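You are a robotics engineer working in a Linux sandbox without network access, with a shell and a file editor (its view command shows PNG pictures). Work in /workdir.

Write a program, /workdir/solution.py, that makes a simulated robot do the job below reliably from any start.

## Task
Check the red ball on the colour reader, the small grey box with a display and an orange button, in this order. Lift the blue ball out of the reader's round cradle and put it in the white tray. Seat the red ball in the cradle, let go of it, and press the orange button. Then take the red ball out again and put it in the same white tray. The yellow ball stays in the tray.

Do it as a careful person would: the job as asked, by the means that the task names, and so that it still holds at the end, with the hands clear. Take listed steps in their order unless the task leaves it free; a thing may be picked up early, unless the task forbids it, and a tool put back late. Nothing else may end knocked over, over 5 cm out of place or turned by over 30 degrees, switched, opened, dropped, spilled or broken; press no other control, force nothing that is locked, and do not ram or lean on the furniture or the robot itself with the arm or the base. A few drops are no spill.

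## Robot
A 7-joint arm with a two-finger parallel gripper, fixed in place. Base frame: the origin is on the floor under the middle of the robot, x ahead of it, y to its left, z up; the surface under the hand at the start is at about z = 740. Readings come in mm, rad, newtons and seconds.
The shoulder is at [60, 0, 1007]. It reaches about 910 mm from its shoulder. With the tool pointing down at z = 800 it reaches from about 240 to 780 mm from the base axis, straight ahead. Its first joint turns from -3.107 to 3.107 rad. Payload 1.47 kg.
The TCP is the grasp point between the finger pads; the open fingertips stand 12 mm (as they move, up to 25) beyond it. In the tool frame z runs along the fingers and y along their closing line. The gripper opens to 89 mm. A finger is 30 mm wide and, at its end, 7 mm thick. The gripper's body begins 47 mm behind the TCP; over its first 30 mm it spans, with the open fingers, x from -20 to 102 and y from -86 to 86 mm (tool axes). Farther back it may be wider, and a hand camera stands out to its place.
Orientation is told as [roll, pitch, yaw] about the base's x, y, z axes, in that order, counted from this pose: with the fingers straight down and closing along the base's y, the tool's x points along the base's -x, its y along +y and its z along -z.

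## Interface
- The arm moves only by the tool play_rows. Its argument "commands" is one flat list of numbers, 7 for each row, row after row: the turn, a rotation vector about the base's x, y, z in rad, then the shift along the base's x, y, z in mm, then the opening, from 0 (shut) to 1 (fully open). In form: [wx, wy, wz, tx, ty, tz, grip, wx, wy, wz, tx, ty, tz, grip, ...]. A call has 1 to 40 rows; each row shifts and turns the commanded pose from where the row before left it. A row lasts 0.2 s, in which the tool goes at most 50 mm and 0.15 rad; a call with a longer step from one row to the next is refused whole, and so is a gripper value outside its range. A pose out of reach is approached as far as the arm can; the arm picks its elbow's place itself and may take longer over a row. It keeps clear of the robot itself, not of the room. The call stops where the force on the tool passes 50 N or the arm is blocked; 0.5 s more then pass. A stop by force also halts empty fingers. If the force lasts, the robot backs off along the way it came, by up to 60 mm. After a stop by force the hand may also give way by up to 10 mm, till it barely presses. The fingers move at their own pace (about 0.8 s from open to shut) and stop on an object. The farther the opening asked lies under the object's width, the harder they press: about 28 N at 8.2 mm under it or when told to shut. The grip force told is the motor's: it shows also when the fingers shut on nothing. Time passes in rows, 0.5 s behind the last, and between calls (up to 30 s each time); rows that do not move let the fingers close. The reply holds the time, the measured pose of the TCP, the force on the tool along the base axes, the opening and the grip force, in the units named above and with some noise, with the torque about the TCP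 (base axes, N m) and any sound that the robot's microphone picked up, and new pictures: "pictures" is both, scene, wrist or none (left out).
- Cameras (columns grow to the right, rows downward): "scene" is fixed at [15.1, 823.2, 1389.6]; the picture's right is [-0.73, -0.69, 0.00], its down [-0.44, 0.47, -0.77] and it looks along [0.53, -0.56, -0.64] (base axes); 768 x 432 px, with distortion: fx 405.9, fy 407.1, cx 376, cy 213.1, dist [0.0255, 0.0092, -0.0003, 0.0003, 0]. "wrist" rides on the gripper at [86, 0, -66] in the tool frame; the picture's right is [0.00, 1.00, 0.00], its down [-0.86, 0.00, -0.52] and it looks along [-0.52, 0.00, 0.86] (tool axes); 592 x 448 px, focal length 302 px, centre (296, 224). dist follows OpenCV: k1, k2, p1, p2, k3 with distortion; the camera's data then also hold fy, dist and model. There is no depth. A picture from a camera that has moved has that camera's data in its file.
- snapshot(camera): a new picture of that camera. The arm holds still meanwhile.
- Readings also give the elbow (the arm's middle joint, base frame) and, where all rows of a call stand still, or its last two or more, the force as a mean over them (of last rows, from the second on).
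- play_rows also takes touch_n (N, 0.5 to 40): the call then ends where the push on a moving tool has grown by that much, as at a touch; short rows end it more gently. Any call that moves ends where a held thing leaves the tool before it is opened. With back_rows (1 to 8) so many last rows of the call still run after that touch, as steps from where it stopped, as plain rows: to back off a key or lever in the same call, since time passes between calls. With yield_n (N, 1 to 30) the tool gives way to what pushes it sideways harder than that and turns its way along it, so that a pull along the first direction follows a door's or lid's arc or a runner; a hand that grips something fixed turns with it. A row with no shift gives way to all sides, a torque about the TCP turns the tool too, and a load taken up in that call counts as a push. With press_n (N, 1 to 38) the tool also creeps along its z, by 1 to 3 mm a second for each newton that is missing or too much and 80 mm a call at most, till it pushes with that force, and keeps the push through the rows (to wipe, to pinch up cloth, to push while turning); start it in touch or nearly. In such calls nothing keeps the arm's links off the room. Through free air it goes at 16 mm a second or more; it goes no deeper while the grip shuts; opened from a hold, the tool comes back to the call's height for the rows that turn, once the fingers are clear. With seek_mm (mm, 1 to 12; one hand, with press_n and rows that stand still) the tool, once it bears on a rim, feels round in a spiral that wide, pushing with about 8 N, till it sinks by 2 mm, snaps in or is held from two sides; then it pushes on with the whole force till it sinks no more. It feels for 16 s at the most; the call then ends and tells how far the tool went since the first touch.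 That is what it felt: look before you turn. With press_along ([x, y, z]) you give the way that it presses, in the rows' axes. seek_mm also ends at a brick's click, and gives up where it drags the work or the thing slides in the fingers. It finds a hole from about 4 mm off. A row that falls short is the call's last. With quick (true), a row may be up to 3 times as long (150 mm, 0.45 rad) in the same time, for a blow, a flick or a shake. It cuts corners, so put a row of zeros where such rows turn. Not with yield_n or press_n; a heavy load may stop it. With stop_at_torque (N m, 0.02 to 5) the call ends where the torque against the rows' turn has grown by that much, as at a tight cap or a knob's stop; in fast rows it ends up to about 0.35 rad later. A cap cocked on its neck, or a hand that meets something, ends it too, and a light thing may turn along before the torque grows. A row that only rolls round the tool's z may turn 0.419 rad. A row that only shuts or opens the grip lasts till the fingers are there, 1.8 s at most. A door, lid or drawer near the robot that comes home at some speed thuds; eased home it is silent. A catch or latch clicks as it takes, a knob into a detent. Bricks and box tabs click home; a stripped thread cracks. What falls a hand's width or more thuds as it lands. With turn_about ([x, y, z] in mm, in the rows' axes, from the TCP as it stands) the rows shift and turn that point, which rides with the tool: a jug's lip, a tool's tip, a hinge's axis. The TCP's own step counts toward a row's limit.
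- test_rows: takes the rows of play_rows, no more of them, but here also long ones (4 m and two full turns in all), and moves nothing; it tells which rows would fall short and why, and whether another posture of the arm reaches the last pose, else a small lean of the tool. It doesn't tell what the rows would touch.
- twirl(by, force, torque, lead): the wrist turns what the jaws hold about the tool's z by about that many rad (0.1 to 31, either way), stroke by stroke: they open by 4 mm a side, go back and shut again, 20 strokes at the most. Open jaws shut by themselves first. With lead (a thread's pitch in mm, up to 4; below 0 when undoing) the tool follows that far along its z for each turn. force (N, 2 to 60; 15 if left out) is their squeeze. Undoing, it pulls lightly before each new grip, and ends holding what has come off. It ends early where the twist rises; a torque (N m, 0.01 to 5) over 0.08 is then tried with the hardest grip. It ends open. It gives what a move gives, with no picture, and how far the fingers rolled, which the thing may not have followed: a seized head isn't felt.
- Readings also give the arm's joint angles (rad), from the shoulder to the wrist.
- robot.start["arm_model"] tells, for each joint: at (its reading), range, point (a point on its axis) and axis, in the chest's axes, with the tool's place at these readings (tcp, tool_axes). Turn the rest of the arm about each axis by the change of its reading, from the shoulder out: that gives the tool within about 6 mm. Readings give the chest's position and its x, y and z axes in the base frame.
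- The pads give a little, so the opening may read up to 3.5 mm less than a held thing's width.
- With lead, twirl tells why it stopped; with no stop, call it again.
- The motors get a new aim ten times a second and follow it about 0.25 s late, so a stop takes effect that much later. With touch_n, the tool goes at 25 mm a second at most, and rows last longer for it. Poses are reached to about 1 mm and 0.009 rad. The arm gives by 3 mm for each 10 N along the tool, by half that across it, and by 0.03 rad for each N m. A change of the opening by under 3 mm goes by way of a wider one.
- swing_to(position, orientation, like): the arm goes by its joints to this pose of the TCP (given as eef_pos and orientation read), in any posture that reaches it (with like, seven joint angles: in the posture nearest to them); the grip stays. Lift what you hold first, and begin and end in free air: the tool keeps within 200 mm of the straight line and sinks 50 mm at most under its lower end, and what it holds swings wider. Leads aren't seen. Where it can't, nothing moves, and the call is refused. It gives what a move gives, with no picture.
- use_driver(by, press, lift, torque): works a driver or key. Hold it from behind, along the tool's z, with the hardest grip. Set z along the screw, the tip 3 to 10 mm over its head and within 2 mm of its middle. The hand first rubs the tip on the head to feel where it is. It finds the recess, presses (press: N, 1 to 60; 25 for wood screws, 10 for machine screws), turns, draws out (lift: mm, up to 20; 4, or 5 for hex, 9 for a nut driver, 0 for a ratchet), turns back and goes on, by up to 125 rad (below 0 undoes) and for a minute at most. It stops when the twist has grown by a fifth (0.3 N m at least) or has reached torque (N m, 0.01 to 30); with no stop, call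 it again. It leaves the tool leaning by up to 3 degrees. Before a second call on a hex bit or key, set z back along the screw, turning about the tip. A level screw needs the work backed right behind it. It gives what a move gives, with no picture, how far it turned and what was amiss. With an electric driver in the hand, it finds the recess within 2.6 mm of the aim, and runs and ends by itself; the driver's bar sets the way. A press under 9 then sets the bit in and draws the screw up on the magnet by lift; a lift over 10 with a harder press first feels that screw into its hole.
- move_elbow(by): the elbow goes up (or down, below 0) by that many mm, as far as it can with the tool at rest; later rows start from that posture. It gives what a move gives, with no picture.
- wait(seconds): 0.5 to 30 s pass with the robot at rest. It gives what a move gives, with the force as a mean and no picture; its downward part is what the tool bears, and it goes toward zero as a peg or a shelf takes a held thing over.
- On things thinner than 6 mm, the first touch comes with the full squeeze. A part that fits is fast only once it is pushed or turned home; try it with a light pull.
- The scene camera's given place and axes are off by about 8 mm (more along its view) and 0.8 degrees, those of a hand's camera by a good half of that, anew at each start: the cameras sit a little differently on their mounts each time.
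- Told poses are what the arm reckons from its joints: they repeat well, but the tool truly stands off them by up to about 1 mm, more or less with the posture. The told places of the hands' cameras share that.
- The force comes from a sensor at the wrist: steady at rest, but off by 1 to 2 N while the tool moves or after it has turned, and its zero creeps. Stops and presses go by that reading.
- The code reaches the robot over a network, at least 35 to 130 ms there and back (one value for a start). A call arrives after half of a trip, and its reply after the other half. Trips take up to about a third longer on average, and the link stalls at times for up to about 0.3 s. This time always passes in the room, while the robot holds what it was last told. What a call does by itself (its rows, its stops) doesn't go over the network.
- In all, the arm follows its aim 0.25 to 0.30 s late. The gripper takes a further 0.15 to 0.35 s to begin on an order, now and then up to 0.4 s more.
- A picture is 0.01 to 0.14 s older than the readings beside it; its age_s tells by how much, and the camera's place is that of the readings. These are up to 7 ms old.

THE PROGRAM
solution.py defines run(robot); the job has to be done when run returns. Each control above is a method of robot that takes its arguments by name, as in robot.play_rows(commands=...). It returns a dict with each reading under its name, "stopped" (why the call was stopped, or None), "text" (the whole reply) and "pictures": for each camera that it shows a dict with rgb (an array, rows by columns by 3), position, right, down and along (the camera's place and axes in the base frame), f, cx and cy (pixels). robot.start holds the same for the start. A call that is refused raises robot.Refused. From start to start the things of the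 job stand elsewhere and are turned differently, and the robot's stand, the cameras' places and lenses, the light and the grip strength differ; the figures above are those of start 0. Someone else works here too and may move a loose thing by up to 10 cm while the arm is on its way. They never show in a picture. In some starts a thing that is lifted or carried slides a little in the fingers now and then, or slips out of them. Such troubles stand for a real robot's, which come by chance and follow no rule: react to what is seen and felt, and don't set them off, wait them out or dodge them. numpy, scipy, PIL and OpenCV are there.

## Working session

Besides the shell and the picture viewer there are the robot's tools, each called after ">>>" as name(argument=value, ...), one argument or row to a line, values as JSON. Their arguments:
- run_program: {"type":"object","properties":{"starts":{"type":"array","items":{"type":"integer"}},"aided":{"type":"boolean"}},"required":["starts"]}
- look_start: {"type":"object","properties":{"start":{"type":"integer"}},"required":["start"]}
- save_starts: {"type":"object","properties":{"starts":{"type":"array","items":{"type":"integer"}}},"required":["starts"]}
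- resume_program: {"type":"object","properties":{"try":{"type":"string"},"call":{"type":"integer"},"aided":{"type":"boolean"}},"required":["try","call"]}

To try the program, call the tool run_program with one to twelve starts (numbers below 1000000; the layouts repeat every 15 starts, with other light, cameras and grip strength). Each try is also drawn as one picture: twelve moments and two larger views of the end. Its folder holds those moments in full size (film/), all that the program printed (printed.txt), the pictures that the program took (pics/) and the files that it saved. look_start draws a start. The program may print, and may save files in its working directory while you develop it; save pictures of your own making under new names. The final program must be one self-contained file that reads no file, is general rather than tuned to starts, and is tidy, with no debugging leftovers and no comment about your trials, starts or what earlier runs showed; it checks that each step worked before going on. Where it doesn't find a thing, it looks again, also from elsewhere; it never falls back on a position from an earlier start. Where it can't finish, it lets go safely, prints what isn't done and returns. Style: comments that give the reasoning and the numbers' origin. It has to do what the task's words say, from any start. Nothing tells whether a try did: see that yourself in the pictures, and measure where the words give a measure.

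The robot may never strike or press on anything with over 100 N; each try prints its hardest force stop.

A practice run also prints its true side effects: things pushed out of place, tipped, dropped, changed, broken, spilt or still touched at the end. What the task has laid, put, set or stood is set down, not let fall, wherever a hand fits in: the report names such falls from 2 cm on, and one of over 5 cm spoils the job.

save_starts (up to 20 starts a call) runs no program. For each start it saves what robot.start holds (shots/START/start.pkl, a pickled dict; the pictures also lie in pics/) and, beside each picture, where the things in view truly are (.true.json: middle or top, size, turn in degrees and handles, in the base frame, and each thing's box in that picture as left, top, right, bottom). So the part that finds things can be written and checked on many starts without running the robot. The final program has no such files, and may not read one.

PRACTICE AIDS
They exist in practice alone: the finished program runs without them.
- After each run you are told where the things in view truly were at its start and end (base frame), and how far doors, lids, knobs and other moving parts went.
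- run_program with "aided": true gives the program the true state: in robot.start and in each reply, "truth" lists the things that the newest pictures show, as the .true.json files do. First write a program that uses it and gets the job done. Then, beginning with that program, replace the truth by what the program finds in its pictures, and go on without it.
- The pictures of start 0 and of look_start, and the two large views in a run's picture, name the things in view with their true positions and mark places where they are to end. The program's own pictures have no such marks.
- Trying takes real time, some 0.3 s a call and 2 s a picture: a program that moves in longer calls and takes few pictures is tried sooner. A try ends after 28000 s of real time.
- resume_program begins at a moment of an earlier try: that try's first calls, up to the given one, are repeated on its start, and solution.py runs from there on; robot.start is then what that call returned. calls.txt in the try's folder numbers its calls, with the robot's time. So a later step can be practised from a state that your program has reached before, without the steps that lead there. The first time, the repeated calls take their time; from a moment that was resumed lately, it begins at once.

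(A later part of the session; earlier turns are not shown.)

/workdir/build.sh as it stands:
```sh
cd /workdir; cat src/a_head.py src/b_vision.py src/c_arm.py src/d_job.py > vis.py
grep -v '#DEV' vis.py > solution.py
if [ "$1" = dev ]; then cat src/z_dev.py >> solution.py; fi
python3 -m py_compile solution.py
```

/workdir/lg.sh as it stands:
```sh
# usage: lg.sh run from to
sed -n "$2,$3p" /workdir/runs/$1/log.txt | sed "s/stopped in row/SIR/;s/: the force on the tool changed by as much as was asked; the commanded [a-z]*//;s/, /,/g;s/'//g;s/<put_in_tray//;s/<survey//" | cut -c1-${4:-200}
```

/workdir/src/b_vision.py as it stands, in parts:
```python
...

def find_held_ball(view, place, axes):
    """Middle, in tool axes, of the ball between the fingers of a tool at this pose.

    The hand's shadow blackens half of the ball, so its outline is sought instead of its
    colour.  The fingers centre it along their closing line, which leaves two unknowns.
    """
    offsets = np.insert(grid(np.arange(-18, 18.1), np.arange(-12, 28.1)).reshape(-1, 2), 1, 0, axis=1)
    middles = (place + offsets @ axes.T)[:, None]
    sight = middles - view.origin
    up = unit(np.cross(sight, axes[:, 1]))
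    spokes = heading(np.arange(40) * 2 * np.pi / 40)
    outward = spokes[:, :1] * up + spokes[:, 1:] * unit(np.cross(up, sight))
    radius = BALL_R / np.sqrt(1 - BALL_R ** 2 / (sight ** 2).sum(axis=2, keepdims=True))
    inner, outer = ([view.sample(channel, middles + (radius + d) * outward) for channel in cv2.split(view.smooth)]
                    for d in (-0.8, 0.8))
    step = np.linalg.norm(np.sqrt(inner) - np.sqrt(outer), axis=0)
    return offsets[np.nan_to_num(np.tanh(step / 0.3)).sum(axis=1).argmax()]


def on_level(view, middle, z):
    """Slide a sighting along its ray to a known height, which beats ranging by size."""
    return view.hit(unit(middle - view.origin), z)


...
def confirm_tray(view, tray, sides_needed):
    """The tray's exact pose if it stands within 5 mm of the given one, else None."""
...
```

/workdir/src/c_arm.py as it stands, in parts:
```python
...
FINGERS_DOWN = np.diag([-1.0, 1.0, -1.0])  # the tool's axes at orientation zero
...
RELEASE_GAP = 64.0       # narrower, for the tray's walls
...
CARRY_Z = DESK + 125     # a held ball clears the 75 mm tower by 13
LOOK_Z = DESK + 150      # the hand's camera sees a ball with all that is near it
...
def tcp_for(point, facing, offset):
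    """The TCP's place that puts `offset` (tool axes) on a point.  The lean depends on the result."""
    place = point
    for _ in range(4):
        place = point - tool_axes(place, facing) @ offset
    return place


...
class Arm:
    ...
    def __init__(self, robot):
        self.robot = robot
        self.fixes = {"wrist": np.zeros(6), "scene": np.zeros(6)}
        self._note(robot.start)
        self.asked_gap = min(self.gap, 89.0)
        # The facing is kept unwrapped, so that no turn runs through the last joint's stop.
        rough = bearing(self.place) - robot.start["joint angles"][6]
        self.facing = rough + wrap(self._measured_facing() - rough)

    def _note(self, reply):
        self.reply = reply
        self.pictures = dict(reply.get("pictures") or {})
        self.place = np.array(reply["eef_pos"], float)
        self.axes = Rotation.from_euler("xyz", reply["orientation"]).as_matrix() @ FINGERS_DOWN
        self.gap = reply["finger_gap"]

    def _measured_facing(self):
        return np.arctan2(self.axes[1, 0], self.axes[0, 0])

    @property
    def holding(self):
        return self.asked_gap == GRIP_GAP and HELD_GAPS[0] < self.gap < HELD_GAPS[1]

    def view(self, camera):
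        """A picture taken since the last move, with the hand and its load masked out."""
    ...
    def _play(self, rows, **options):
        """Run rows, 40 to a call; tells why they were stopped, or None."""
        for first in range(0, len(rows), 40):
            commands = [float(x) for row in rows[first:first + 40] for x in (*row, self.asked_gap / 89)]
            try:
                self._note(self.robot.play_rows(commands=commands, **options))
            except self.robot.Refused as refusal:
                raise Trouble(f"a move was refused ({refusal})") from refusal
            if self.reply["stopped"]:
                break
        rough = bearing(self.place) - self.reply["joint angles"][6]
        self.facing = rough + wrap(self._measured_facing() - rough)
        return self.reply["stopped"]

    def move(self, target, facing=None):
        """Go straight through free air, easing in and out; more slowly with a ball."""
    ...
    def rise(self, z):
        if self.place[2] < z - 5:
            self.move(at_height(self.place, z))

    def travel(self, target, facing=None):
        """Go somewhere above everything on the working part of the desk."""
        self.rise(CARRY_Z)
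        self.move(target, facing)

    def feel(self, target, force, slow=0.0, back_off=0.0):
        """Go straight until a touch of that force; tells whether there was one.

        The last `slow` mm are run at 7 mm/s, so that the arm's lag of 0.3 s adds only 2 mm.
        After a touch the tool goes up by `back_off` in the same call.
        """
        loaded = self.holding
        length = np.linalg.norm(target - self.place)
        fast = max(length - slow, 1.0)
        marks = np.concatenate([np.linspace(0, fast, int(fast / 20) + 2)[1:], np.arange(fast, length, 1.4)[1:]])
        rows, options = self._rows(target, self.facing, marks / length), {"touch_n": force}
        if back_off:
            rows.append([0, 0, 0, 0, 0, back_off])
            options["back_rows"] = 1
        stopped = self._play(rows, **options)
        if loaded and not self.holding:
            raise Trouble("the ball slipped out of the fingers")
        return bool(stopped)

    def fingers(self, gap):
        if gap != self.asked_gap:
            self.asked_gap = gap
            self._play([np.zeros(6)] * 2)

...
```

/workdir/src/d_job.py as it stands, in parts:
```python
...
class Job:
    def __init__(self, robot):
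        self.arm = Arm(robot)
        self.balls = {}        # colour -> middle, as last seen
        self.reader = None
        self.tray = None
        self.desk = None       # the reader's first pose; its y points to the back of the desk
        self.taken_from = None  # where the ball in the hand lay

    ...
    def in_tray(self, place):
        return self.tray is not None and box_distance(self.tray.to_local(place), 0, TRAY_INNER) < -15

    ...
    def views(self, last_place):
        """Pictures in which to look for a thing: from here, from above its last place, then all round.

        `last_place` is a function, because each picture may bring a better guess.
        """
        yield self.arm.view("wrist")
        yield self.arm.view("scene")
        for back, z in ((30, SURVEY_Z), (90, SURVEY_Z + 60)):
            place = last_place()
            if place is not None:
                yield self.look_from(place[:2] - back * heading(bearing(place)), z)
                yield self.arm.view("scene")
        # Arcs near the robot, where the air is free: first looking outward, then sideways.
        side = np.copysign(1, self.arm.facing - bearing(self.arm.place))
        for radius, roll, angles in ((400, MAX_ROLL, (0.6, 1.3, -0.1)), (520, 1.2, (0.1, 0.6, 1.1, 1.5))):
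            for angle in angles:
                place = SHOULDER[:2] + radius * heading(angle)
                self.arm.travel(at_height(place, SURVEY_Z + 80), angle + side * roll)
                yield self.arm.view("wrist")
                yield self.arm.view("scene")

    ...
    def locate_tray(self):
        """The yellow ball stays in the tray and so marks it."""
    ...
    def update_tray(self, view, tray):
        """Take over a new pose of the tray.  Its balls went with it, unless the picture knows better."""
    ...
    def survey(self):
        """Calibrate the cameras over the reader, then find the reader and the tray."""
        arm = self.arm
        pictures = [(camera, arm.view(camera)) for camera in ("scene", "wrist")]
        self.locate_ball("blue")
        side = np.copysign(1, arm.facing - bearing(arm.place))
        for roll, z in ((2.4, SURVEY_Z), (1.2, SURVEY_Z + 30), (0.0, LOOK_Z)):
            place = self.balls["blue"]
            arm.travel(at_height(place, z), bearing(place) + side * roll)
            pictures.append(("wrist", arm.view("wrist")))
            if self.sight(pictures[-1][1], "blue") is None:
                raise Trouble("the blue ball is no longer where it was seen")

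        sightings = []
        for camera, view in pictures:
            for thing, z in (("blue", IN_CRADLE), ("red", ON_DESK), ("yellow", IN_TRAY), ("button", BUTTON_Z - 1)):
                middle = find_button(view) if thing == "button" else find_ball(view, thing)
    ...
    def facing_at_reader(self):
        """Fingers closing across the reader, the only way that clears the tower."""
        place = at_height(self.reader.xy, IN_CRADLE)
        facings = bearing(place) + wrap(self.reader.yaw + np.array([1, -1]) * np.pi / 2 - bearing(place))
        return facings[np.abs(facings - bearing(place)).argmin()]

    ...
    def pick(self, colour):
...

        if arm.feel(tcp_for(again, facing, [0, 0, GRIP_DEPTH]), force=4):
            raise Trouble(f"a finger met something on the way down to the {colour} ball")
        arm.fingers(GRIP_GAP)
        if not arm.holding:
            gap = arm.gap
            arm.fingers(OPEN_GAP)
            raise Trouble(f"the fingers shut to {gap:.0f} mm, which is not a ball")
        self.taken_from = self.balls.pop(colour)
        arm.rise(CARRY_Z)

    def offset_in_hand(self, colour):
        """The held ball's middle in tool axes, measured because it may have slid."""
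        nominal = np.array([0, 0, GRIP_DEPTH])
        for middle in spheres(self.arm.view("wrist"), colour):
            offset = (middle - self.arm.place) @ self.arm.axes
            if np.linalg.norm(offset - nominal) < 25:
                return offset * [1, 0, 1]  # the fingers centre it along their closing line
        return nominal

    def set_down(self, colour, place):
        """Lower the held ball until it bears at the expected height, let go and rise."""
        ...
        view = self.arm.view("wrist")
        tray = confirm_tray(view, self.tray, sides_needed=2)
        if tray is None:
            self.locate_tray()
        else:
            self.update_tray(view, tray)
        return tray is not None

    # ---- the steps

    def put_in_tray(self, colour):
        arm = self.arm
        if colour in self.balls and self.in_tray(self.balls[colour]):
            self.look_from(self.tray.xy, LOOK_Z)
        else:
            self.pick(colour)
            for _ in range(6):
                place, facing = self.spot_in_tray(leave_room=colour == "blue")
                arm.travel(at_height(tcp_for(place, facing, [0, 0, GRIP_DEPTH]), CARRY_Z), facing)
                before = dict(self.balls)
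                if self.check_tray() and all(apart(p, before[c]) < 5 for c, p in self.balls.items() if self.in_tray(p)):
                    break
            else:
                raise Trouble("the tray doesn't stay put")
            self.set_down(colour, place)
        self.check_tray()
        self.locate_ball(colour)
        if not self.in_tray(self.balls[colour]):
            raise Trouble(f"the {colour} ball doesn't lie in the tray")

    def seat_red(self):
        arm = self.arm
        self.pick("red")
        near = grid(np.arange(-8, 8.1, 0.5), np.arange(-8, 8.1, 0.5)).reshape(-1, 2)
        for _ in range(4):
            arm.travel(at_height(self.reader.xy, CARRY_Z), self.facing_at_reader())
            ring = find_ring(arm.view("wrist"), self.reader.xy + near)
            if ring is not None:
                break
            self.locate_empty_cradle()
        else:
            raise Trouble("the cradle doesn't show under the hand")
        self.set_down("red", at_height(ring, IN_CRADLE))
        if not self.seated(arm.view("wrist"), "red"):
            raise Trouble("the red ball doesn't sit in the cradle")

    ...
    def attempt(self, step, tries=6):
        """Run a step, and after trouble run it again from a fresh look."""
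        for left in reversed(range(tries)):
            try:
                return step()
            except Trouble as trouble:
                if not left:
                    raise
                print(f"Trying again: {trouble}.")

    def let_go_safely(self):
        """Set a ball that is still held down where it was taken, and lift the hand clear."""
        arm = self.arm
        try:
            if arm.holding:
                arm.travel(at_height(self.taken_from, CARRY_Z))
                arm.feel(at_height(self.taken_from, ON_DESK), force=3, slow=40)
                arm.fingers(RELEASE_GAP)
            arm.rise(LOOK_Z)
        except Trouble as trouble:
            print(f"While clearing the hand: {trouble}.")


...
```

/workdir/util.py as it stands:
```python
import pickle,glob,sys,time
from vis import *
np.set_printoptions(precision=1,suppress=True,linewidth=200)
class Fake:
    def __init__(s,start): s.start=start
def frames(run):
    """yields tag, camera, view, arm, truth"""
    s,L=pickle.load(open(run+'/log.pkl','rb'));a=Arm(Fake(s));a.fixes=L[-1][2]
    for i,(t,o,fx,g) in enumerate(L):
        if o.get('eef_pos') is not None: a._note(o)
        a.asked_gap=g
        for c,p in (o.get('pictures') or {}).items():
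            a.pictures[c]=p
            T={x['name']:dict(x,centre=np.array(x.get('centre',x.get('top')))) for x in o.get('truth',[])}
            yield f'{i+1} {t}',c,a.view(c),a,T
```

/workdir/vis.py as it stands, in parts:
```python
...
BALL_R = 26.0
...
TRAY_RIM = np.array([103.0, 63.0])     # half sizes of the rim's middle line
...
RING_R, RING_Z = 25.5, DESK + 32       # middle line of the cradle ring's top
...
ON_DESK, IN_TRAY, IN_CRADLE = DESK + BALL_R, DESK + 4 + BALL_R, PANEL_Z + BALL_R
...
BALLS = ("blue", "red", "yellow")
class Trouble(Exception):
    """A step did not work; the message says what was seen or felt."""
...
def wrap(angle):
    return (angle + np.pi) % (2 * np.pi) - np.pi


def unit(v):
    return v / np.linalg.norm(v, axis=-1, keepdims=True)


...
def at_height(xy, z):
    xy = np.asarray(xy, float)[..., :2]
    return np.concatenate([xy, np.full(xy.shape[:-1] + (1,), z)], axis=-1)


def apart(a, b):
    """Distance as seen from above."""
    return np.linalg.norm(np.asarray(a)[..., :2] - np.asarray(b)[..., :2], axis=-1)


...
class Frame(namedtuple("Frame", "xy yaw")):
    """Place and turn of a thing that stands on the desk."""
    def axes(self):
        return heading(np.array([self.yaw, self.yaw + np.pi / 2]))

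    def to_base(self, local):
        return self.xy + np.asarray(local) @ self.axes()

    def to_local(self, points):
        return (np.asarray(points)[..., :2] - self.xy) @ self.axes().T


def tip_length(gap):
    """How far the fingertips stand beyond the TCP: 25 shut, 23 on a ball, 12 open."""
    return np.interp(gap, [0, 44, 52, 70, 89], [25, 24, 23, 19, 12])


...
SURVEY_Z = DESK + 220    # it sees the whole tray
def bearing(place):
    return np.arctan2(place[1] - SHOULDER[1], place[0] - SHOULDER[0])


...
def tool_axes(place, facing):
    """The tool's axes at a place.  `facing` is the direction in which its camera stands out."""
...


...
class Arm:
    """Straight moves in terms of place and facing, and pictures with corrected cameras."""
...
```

```bash
cd /workdir && cat > t6.py <<'E'
from util import *
import vis
F=[]
for run in sorted(glob.glob(sys.argv[1])):
    for k,(t,c,v,a,T) in enumerate(frames(run)):
        if not a.holding or c!='wrist' or k>20: continue
        for n in BALLS:
            if n+' ball' not in T: continue
            tr=T[n+' ball']['centre']
            if np.linalg.norm(tr-a.place)>30: continue
            F.append((v,a.place.copy(),a.axes.copy(),(tr-a.place)@a.axes))
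src=open('src/b_vision.py').read()
src=src[src.index('def find_held_ball'):src.index('def on_level')]
for ds,sq,sc in [('(-0.8, 0.8)',1,.3),('(-0.8, 0.8)',0,.3),('(-0.5, 0.5)',0,.3),('(-0.8, 0.2)',0,.3),('(-0.8, 0.2)',1,.3),('(-1, 0)',1,.3),('(-1, 0)',0,.3)]:
    s=src.replace('(-0.8, 0.8)',ds).replace('step / 0.3',f'step / {sc}')
    if not sq: s=s.replace('np.sqrt(inner) - np.sqrt(outer)','np.subtract(inner,outer)')
    exec(s,vis.__dict__)
    e=np.array([vis.find_held_ball(v,p,ax)-tr for v,p,ax,tr in F])
    print(ds,sq,e.mean(0),e.std(0),abs(e).max(0))
E
python3 t6.py 'runs/007*'
```

```text
(-0.8, 0.8) 1 [-1.7 -0.1  1.7] [0.8 0.3 0.6] [2.9 0.9 2.9]
(-0.8, 0.8) 0 [-1.5 -0.1  1.5] [0.8 0.3 0.7] [2.8 0.9 2.9]
(-0.5, 0.5) 0 [-0.7 -0.1  0.8] [1.2 0.3 1.7] [4.1 0.9 6.2]
(-0.8, 0.2) 0 [-0.  -0.1  0.1] [1.1 0.3 1.5] [4.1 0.9 6.2]
(-0.8, 0.2) 1 [-0.2 -0.1  0.5] [1.2 0.3 0.8] [4.1 0.9 2.2]
(-1, 0) 1 [ 0.5 -0.1 -0.2] [1.2 0.3 0.8] [5.1 0.9 3.2]
(-1, 0) 0 [ 0.4 -0.1 -0.2] [0.7 0.3 0.4] [1.5 0.9 1.2]
```

```bash
cd /workdir && sed -i "s/^for ds,sq,sc in .*/for ds,sq,sc in [('(-1.3, 0.3)',1,.3),('(-1.3, 0.3)',0,.3),('(-1.3, 0.3)',0,.5),('(-1.5, 0.5)',0,.5)]:/" t6.py && python3 t6.py 'runs/007*'; sh lg.sh 007_start2 1 30 170; cat runs/007_start2/printed.txt; cat t3.py
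```

```text
(-1.3, 0.3) 1 [ 0.  -0.1  0.1] [0.7 0.3 0.6] [1.5 0.9 1. ]
(-1.3, 0.3) 0 [ 0.2 -0.1  0. ] [0.7 0.3 0.6] [1.5 0.9 1.2]
(-1.3, 0.3) 0 [ 0.2 -0.1  0.1] [0.7 0.3 0.6] [1.5 0.9 1.2]
(-1.5, 0.5) 0 [ 0.  -0.1  0.3] [0.7 0.3 0.7] [1.2 0.9 1.2]
1 move<travel  3.0 [522.4,281.4,960.6] F [0.2,-0.2,0.4] gap 88.9 0.0   
2 view wrist None None F None gap None None   {blul: [516,262,788],baly: [415,526,757],redl: [663,143,766],cole: [516,262,762],yell: [476,495,770]}
3 move<travel  6.5 [506.8,261.0,989.4] F [-0.3,-0.1,0.1] gap 88.9 0.0   
4 view wrist None None F None gap None None   {blul: [516,262,788],baly: [415,526,743],redl: [663,143,766],cole: [516,262,762],yell: [476,495,770]}
5 move<travel  9.7 [509.0,270.0,889.4] F [-0.5,0.0,0.5] gap 88.9 0.0   
6 view wrist None None F None gap None None   {blul: [516,262,788],baly: [415,526,757],redl: [663,143,766],cole: [516,262,762],yell: [476,495,770]}
7 move<travel<look_from  12.3 [466.3,429.5,944.9] F [-0.7,0.3,0.7] gap 88.9 0.0   
8 view scene None None F None gap None None   {blul: [516,262,788],baly: [415,526,757],redl: [663,143,766],cole: [516,262,762],yell: [476,495,770]}
9 view wrist None None F None gap None None   {blul: [516,262,788],baly: [415,526,757],redl: [663,143,766],cole: [516,262,762],yell: [476,495,770]}
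10 move<travel  18.2 [514.9,263.8,959.3] F [0.0,-0.2,0.4] gap 88.9 0.0   
11 view wrist None None F None gap None None   {blul: [516,262,788],baly: [415,526,743],redl: [663,143,766],cole: [516,262,762],yell: [476,495,770]}
12 move<travel  21.5 [514.7,263.4,990.8] F [-0.3,-0.1,0.2] gap 88.9 0.1   
13 view wrist None None F None gap None None   {blul: [516,262,788],baly: [415,526,743],redl: [663,143,766],cole: [516,262,762],yell: [476,495,770]}
14 move<travel  24.9 [515.2,263.5,889.5] F [-0.4,-0.3,0.8] gap 88.9 0.1   
15 view wrist None None F None gap None None   {blul: [516,262,788],baly: [415,526,743],redl: [663,143,766],cole: [516,262,762],yell: [476,495,770]}
16 move<travel<look_from  27.5 [468.7,428.5,944.4] F [-0.8,-0.2,0.4] gap 88.9 0.0   
17 view scene None None F None gap None None   {blul: [516,262,788],baly: [415,526,757],redl: [663,143,766],cole: [516,262,762],yell: [476,495,770]}
18 view wrist None None F None gap None None   {blul: [516,262,788],baly: [415,526,757],redl: [663,143,766],cole: [516,262,762],yell: [476,495,770]}
19 move<travel  33.4 [516.4,262.7,959.5] F [0.0,0.0,-0.1] gap 88.9 0.0   
20 view wrist None None F None gap None None   {blul: [516,262,788],baly: [415,526,743],redl: [663,143,766],cole: [516,262,762],yell: [476,495,770]}
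21 move<travel  36.6 [514.5,263.5,989.0] F [-0.5,-0.4,0.2] gap 88.9 0.0   
22 view wrist None None F None gap None None   {blul: [516,262,788],baly: [415,526,743],redl: [663,143,766],cole: [516,262,762],yell: [476,495,770]}
23 move<travel  40.1 [514.4,264.1,890.4] F [-0.1,0.1,0.3] gap 88.9 0.0   
24 view wrist None None F None gap None None   {blul: [516,262,788],baly: [415,526,743],redl: [663,143,766],cole: [516,262,762],yell: [476,495,770]}
25 move<travel<look_from  42.9 [468.9,429.0,945.7] F [-0.1,-0.1,0.7] gap 88.9 0.0   
26 view scene None None F None gap None None   {blul: [516,262,788],baly: [415,526,757],redl: [663,143,766],cole: [516,262,762],yell: [476,495,770]}
27 view wrist None None F None gap None None   {blul: [516,262,788],baly: [415,526,757],redl: [663,143,766],cole: [516,262,762],yell: [476,495,770]}
28 move<travel  48.8 [514.1,263.5,960.3] F [-0.1,-0.2,0.0] gap 88.9 0.0   
29 view wrist None None F None gap None None   {blul: [516,262,788],baly: [415,526,757],redl: [663,143,766],cole: [516,262,762],yell: [476,495,770]}
30 move<travel  52.2 [514.7,263.1,989.6] F [-0.4,-0.2,0.3] gap 88.9 0.0   
Trying again: a move ended early (out of reach).
Trying again: a move ended early (out of reach).
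Trying again: a move ended early (out of reach).
Trying again: a move ended early (out of reach).
Trying again: a move ended early (out of reach).
Stopped: a move ended early (out of reach). Not done: find the reader and the tray; put the blue ball in the tray; seat the red ball in the cradle; press the orange button; put the red ball in the tray; see all three balls in the tray.
import pickle,glob,json,time
from vis import *
from t1 import H,hand
np.set_printoptions(precision=1,suppress=True,linewidth=200)
for f in sorted(glob.glob('runs/004*/log.pkl'))+['runs/003_start0/log.pkl']:
    L=pickle.load(open(f,'rb'));S=[]
    for tag,o in L[:5]:
        for c,p in o['pictures'].items():
            v=View(p,np.zeros(6))
            for n in(*BALLS,'button'):
                m=find_button(v) if n=='button' else find_ball(v,n)
                if m is not None: S.append(Sighting(c,p,n,H.get(n,BUTTON_Z-1),(m-v.origin)@v.axes))
    fx=calibrate(S);tags=[t for t,o in L];i=tags.index('press');out=[]
    for j in(2,4,i-2,i,i+1,i+2):
        o=L[j][1];v=View(o['pictures']['wrist'],fx['wrist']);hand(v,o);c={t['name']:t for t in o['truth']}['colour reader cradle']
        w=read_display(v,Frame(np.array(c['top'][:2]),np.radians(c['yaw'])));out.append(f"{w}:"+'/'.join('%.2f'%x for x in read_display.scores.values()))
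    print(*out)
st={}
for i in range(60):
    s=pickle.load(open(f'shots/{i}/start.pkl','rb'))
    for c in('scene','wrist'):
        T={}
        for t in json.load(open(f'shots/{i}/pics/000_{c}.true.json'))['things']: T.setdefault(t['name'],t)
        tr=T['balls tray'];fr=Frame(np.array(tr['top'][:2]),np.radians(tr['yaw']))
        T.setdefault('yellow ball',dict(centre=at_height(fr.to_base([66,18]),770)))
        v=View(s['pictures'][c],np.zeros(6))
        if c=='wrist':hand(v,s)
        for n in(*BALLS,'button'):
            t=np.array(T[n+' ball' if n!='button' else 'read button']['centre'])
            m=find_button(v) if n=='button' else find_ball(v,n)
            px=v.project(t);vis_=v.inside(px) and v.unhidden[int(px[1]),int(px[0])]
            k='ok' if m is not None and apart(on_level(v,m,t[2]),t)<60 else 'WRONG' if m is not None else 'miss' if vis_ else 'out'
            st.setdefault((c,n,k),[]).append(i)
            if n=='yellow' and k=='ok':
                y=on_level(v,m,770);g=find_tray(v,y)
                k='miss' if g is None else 'ok' if apart(g.xy-y[:2],fr.xy-t[:2])<7 and abs(wrap(2*(g.yaw-fr.yaw)))<.15 else 'WRONG'
                st.setdefault((c,'tray',k),[]).append(i)
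for k in sorted(st):print(k,len(st[k]),st[k] if k[2] in('miss','WRONG') else '')
```

```bash
cd /workdir && cat > jt.py <<'E'
import pickle,sys,glob,numpy as np
np.set_printoptions(precision=2,suppress=True,linewidth=220)
for r in sorted(glob.glob(sys.argv[1])):
    s,L=pickle.load(open(r+'/log.pkl','rb'))
    J=np.array([s['joint angles']]+[o['joint angles'] for t,o,*_ in L if o.get('joint angles') and ('travel' in t or 'elbow' in t)])[:16]
    print(r,'\n j1',J[:,0],'\n j3',J[:,2],'\n j7',J[:,6])
E
python3 jt.py 'runs/007*'
```

```text
runs/007_start1 
 j1 [1.31 1.04 1.2  1.29 1.54 1.29 1.25 0.67 1.27 1.38 1.25 1.27 1.26] 
 j3 [-0.68 -0.8  -1.04 -1.15 -1.22 -1.14 -0.85 -0.84 -1.07 -1.15 -1.04 -0.85 -0.85] 
 j7 [-2.4  -2.66 -1.53 -0.45 -0.17 -0.66 -1.42 -1.97 -0.66 -0.79 -0.63 -0.82 -0.85]
runs/007_start2 
 j1 [1.33 2.69 2.7  2.78 3.06 2.52 2.54 2.54 3.06 2.53 2.53 2.54 3.06 2.52 2.53 2.54] 
 j3 [-0.96 -1.91 -2.05 -2.12 -1.58 -1.66 -1.48 -1.51 -1.59 -1.68 -1.5  -1.53 -1.59 -1.67 -1.49 -1.52] 
 j7 [-2.58 -2.03 -1.    0.32  0.85  2.9   1.8   0.71  0.85  2.88  1.78  0.71  0.85  2.9   1.78  0.71]
runs/007_start4 
 j1 [1.31 1.27 1.49 1.57 1.65 1.52 1.7  0.94 1.48 1.59 1.48 1.45 1.52] 
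 j3 [-0.67 -0.85 -1.1  -1.21 -1.15 -1.15 -1.08 -1.06 -1.09 -1.24 -1.1  -0.66 -0.78] 
 j7 [-2.42 -2.59 -1.4  -0.42 -0.12 -0.67  0.34 -0.3  -0.67 -0.74 -0.63 -1.18 -1.22]
runs/007_start5 
 j1 [-1.63 -1.74 -1.82 -1.85 -1.73 -1.86 -1.7  -2.39 -1.85 -1.73 -1.83 -1.51 -1.51 -1.5  -1.5  -1.52] 
 j3 [1.04 1.85 1.98 2.21 2.28 2.24 2.38 2.29 2.25 2.14 2.18 2.2  2.2  2.2  2.2  2.2 ] 
 j7 [ 2.42  1.97  0.83 -0.35  0.14 -0.49  0.08 -0.67 -0.51 -0.62 -0.52  0.87  0.87  0.87  0.87  0.87]
runs/007_start6 
 j1 [0.89 0.62 0.77 0.92 1.14 0.87 1.24 0.58 0.85 0.8  0.82 1.1  1.05] 
 j3 [ 0.03 -0.12 -0.29 -0.45 -0.33 -0.39 -0.4  -0.52 -0.36 -0.36 -0.32 -0.02 -0.02] 
 j7 [-2.22 -2.43 -1.27 -0.15  0.3  -0.37  1.12  0.31 -0.37 -0.41 -0.33 -0.66 -0.81]
runs/007_start7 
 j1 [1.14 0.73 0.94 1.07 1.68 1.06 1.56 1.55 1.55 1.54 1.54 1.57 1.56 1.55 1.53 1.51] 
 j3 [ 0.03 -0.3  -0.49 -0.63 -0.48 -0.62 -0.52 -0.52 -0.51 -0.49 -0.5  -0.53 -0.52 -0.51 -0.48 -0.46] 
 j7 [-1.98 -2.49 -1.31 -0.21  0.64 -0.46  0.32  0.32  0.31  0.32  0.33  0.31  0.3   0.32  0.18  0.19]
```

```bash
cd /workdir && cat > t7.py <<'E'
from util import *
import json
np.set_printoptions(precision=2)
def fk(m,q):
    p=np.array(m['tcp'],float);A=np.array(m['tool_axes'],float).T
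    for j in reversed(range(7)):
        R=Rotation.from_rotvec(np.array(m['axis'][j])*(q[j]-m['at'][j])).as_matrix();c=np.array(m['point'][j])
        p=c+R@(p-c);A=R@A
    return p+[0,0,1007],A
for i in range(0,60):
    s=pickle.load(open(f'shots/{i}/start.pkl','rb'));m=s['arm_model'];a=Arm(Fake(s))
    T={t['name']:t for t in json.load(open(f'shots/{i}/pics/000_scene.true.json'))['things']}
    b=np.array(T['blue ball']['centre']);side=np.copysign(1,a.facing-bearing(a.place))
    tg=at_height(b,SURVEY_Z);ax=tool_axes(tg,bearing(b)+side*2.2)
    like=np.array([bearing(b),0.3,0,1.6,0,1.2,-side*2.2])
    def res(q):
        p,A=fk(m,q);return np.r_[p-tg,300*Rotation.from_matrix(A@ax.T).as_rotvec(),0.5*(q-like)]
    q=optimize.least_squares(res,like).x;q0=np.array(s['joint angles'])
    P=np.array([fk(m,q0+t*(q-q0))[0] for t in np.linspace(0,1,21)])
    d=unit(tg-a.place);dev=np.linalg.norm(np.cross(P-a.place,d),axis=1).max()
    behind=Frame(b[:2],-np.pi/4).to_local(P)[:,1]
    if i<15 or dev>60: print(i,s['chest position'],q,'dev',round(dev),'minz',round(P[:,2].min()),'behind',round(behind[0]),round(behind.max()))
E
python3 t7.py
```

```text
0 [0.1, -0.0, 1007.0] [ 0.54  0.36  0.    1.6   0.    1.19 -2.2 ] dev 21 minz 960 behind -161 0
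1 [-0.1, 0.1, 1007.0] [ 0.56  0.55  0.    1.31  0.    1.28 -2.2 ] dev 78 minz 960 behind -297 0
2 [-0.1, -0.1, 1007.0] [ 0.52  0.19  0.    1.82  0.    1.13 -2.2 ] dev 98 minz 960 behind -262 0
3 [-0.1, 0.1, 1007.0] [0.63 0.32 0.   1.65 0.   1.17 2.2 ] dev 149 minz 960 behind -322 0
4 [0.1, 0.1, 1007.0] [ 0.52  0.19  0.    1.82 -0.    1.13 -2.2 ] dev 36 minz 960 behind -171 0
5 [-0.1, -0.3, 1007.0] [ 0.64  0.51 -0.    1.38 -0.    1.26  2.2 ] dev 140 minz 960 behind -360 0
6 [-0.0, 0.0, 1007.0] [ 0.54  0.36 -0.    1.6  -0.    1.19 -2.2 ] dev 16 minz 960 behind -93 0
7 [-0.0, -0.1, 1007.0] [ 0.54  0.36 -0.    1.6  -0.    1.19 -2.2 ] dev 41 minz 960 behind -201 0
8 [-0.2, -0.1, 1007.1] [ 0.61  0.16 -0.    1.87  0.    1.11 -2.2 ] dev 39 minz 960 behind -212 0
9 [0.1, -0.2, 1007.0] [ 0.64  0.51 -0.    1.38 -0.    1.26 -2.2 ] dev 48 minz 960 behind -239 0
10 [-0.0, 0.0, 1007.1] [0.54 0.36 0.   1.6  0.   1.19 2.2 ] dev 91 minz 960 behind -337 0
11 [0.1, 0.0, 1007.2] [ 0.49  0.6  -0.    1.23  0.    1.31 -2.2 ] dev 28 minz 960 behind -199 0
12 [-0.0, 0.1, 1006.9] [ 0.46  0.41  0.    1.52  0.    1.21 -2.2 ] dev 15 minz 960 behind -124 0
13 [-0.0, -0.1, 1007.0] [ 0.52  0.19 -0.    1.82 -0.    1.12 -2.2 ] dev 3 minz 960 behind -30 0
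14 [-0.0, -0.2, 1007.0] [ 0.49  0.6   0.    1.23  0.    1.31 -2.2 ] dev 63 minz 960 behind -245 0
16 [-0.1, -0.1, 1007.0] [ 0.56  0.55  0.    1.31 -0.    1.28 -2.2 ] dev 61 minz 960 behind -289 0
19 [0.0, 0.1, 1007.0] [ 0.52  0.19 -0.    1.82  0.    1.13 -2.2 ] dev 82 minz 960 behind -152 0
26 [0.1, -0.1, 1007.0] [ 0.49  0.6  -0.    1.23 -0.    1.31 -2.2 ] dev 124 minz 960 behind -282 0
27 [0.1, -0.2, 1006.9] [ 0.46  0.41  0.    1.52  0.    1.21 -2.2 ] dev 71 minz 960 behind -330 0
35 [0.1, -0.0, 1006.9] [ 0.64  0.51 -0.    1.38  0.    1.26 -2.2 ] dev 61 minz 960 behind -290 0
36 [-0.0, 0.1, 1006.9] [ 0.54  0.36  0.    1.6  -0.    1.19 -2.2 ] dev 123 minz 960 behind -238 0
37 [-0.1, 0.0, 1007.0] [ 0.54  0.36  0.    1.6   0.    1.19 -2.2 ] dev 70 minz 960 behind -156 0
40 [-0.1, -0.1, 1006.6] [ 0.54  0.36  0.    1.6  -0.    1.19  2.2 ] dev 147 minz 960 behind -342 0
41 [-0.0, -0.0, 1007.0] [ 0.49  0.6   0.    1.23 -0.    1.31 -2.2 ] dev 77 minz 960 behind -297 0
42 [0.2, -0.0, 1007.1] [ 0.46  0.41  0.    1.52  0.    1.21 -2.2 ] dev 120 minz 960 behind -221 0
44 [-0.1, 0.1, 1006.9] [ 0.49  0.6   0.    1.23 -0.    1.31 -2.2 ] dev 121 minz 960 behind -308 0
45 [0.2, -0.1, 1007.2] [ 0.54  0.36 -0.    1.6  -0.    1.19 -2.2 ] dev 172 minz 960 behind -254 0
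50 [-0.1, -0.1, 1007.0] [ 0.64  0.51  0.    1.38  0.    1.26 -2.2 ] dev 106 minz 960 behind -247 0
51 [0.0, -0.1, 1007.0] [ 0.54  0.36  0.    1.6   0.    1.19 -2.2 ] dev 104 minz 960 behind -201 0
54 [-0.2, -0.1, 1007.1] [ 0.64  0.51 -0.    1.38  0.    1.26 -2.2 ] dev 138 minz 960 behind -306 0
59 [-0.1, -0.1, 1006.9] [ 0.49  0.6   0.    1.23  0.    1.31 -2.2 ] dev 80 minz 960 behind -286 0
```

```bash
cd /workdir && python3 - <<'E'
def edit(f,*pairs):
    s=open(f).read()
    for a,b in pairs:
        assert s.count(a)==1,(f,a,s.count(a))
        s=s.replace(a,b)
    open(f,'w').write(s)
import inspect
open('ed.py','w').write('''def edit(f,*pairs):
    s=open(f).read()
    for a,b in pairs:
        assert s.count(a)==1,(f,a,s.count(a))
        s=s.replace(a,b)
    open(f,'w').write(s)
def between(f,a,b,new):
    s=open(f).read();i=s.index(a);j=s.index(b,i+1)
    open(f,'w').write(s[:i]+new+s[j:])
''')
from ed import *
edit('src/b_vision.py',
("""                    for d in (-0.8, 0.8))
    step = np.linalg.norm(np.sqrt(inner) - np.sqrt(outer), axis=0)
    return offsets[np.nan_to_num(np.tanh(step / 0.3)).sum(axis=1).argmax()]""",
"""                    for d in (-1.5, 0.5))  # 1 mm to either side of the visible edge
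    step = np.linalg.norm(np.subtract(inner, outer), axis=0)
    return offsets[np.nan_to_num(np.tanh(step / 0.5)).sum(axis=1).argmax()]"""))

edit('src/c_arm.py',
("""        self.asked_gap = min(self.gap, 89.0)
        # The facing is kept unwrapped, so that no turn runs through the last joint's stop.
        rough = bearing(self.place) - robot.start["joint angles"][6]
        self.facing = rough + wrap(self._measured_facing() - rough)
""","""        self.asked_gap = min(self.gap, 89.0)
"""),
("""        self.gap = reply["finger_gap"]

    def _measured_facing(self):
        return np.arctan2(self.axes[1, 0], self.axes[0, 0])
""","""        self.gap = reply["finger_gap"]
        # The facing is kept unwrapped, so that no turn runs through the last joint's stop.
        rough = bearing(self.place) - reply["joint angles"][6]
        self.facing = rough + wrap(np.arctan2(self.axes[1, 0], self.axes[0, 0]) - rough)

    @property
    def twisted(self):
        \"\"\"Whether the first joint is so far round that it would end before the desk's left side.\"\"\"
        return abs(self.reply["joint angles"][0] - bearing(self.place)) > 1.4
"""),
("""                break
        rough = bearing(self.place) - self.reply["joint angles"][6]
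        self.facing = rough + wrap(self._measured_facing() - rough)
""","""                break
"""),
("""    def feel(self""","""    def swing(self, target, facing):
        \"\"\"Go to a high place by the joints, ending with the elbow up and the arm untwisted.\"\"\"
        self.rise(SURVEY_Z)
        orientation = Rotation.from_matrix(tool_axes(target, facing) @ FINGERS_DOWN).as_euler("xyz")
        upright = np.array([bearing(target), 0.3, 0, 1.6, 0, 1.2, bearing(target) - facing])  # at mid reach
        try:
            self._note(self.robot.swing_to(position=target.tolist(), orientation=orientation.tolist(),
                                           like=upright.tolist()))
        except self.robot.Refused:
            self.move(target, facing)
        if self.reply["stopped"]:
            raise Trouble(f"a swing ended early ({self.reply['stopped']})")

    def feel(self"""),
("""        After a touch the tool goes up by `back_off` in the same call.""","""        With `back_off` the tool dwells for 0.4 s at the touch, then goes up by that much."""),
("""            rows.append([0, 0, 0, 0, 0, back_off])
            options["back_rows"] = 1""","""            rows += [np.zeros(6), np.zeros(6), [0, 0, 0, 0, 0, back_off]]
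            options["back_rows"] = 3"""))

f='src/d_job.py'
edit(f,
("""        self.taken_from = None  # where the ball in the hand lay""","""        self.taken = None      # colour of the ball in the hand, and place and facing of its pick"""),
("""                self.arm.travel(at_height(place, SURVEY_Z + 80), angle + side * roll)""","""                self.arm.swing(at_height(place, SURVEY_Z + 80), angle + side * roll)"""),
("""        for roll, z in ((2.4, SURVEY_Z), (1.2, SURVEY_Z + 30), (0.0, LOOK_Z)):
            place = self.balls["blue"]
            arm.travel(at_height(place, z), bearing(place) + side * roll)""",
"""        # The arm may begin twisted, so the first of these moves is made by the joints.
        for go, roll, z in ((arm.swing, 2.4, SURVEY_Z), (arm.move, 1.2, SURVEY_Z + 30), (arm.move, 0.0, LOOK_Z)):
            place = self.balls["blue"]
            go(at_height(place, z), bearing(place) + side * roll)"""),
("""        self.taken_from = self.balls.pop(colour)""","""        self.taken = (colour, self.balls.pop(colour), facing)"""),
("""            try:
                return step()""","""            try:
                if self.arm.twisted and self.reader is not None:
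                    self.arm.swing(at_height(self.reader.xy, SURVEY_Z), self.facing_at_reader())
                return step()"""),
("""                arm.travel(at_height(self.taken_from, CARRY_Z))
                arm.feel(at_height(self.taken_from, ON_DESK), force=3, slow=40)
                arm.fingers(RELEASE_GAP)
""","""                self.set_down(*self.taken)
"""),
("""                before = dict(self.balls)
                if self.check_tray() and all(apart(p, before[c]) < 5 for c, p in self.balls.items() if self.in_tray(p)):
""","""                if self.check_tray():
"""),
("self.set_down(colour, place)\n        self.check","self.set_down(colour, place, facing)\n        self.check"),
("""self.set_down("red", at_height(ring, IN_CRADLE))""","""self.set_down("red", at_height(ring, IN_CRADLE), self.facing_at_reader())"""),
)
between(f,"    def offset_in_hand","    # ---- the steps",'''    def set_down(self, colour, place, facing):
        """Lower the held ball until it bears at the expected height, let go and rise."""
        arm = self.arm
        offset = find_held_ball(arm.view("wrist"), arm.place, arm.axes)  # it may have slid
        target = tcp_for(place, facing, offset)
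        if apart(target, arm.place) > 3 or abs(facing - arm.facing) > 0.05:
            arm.travel(at_height(target, CARRY_Z), facing)
        touched = arm.feel(target - [0, 0, 8], force=3, slow=18)
        # If the ball has slid far up, the fingertips bear first and it has a few mm left to sink.
        support = RING_Z if place[2] == IN_CRADLE else place[2] - BALL_R
        high = arm.place[2] - max(target[2], support + tip_length(arm.gap))
        if not touched or high > 6:
            raise Trouble(f"the {colour} ball bears {high:.0f} mm too high" if touched
                          else f"the {colour} ball met no support")
        arm.fingers(RELEASE_GAP)
        self.balls[colour] = place
        arm.rise(LOOK_Z)

    def check_tray(self):
        """Renew the tray and its balls from pictures; tells whether all was where it had been."""
        def marks():
            return [*self.tray.to_base([TRAY_RIM, -TRAY_RIM]), *(self.balls[colour] for colour in contents)]

        contents = [colour for colour, place in self.balls.items() if self.in_tray(place)]
        before = marks()
        view = self.arm.view("wrist")
        tray = confirm_tray(view, self.tray, sides_needed=2)
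        if tray is None:  # a held ball can hide the corners from the hand's camera
            tray = confirm_tray(self.arm.view("scene"), self.tray, sides_needed=3)
        if tray is None:
            self.locate_tray()
        else:
            self.update_tray(view, tray)
        return apart(marks(), before).max() < 6

''')
E
sh build.sh dev
```

```text
(no output)
```

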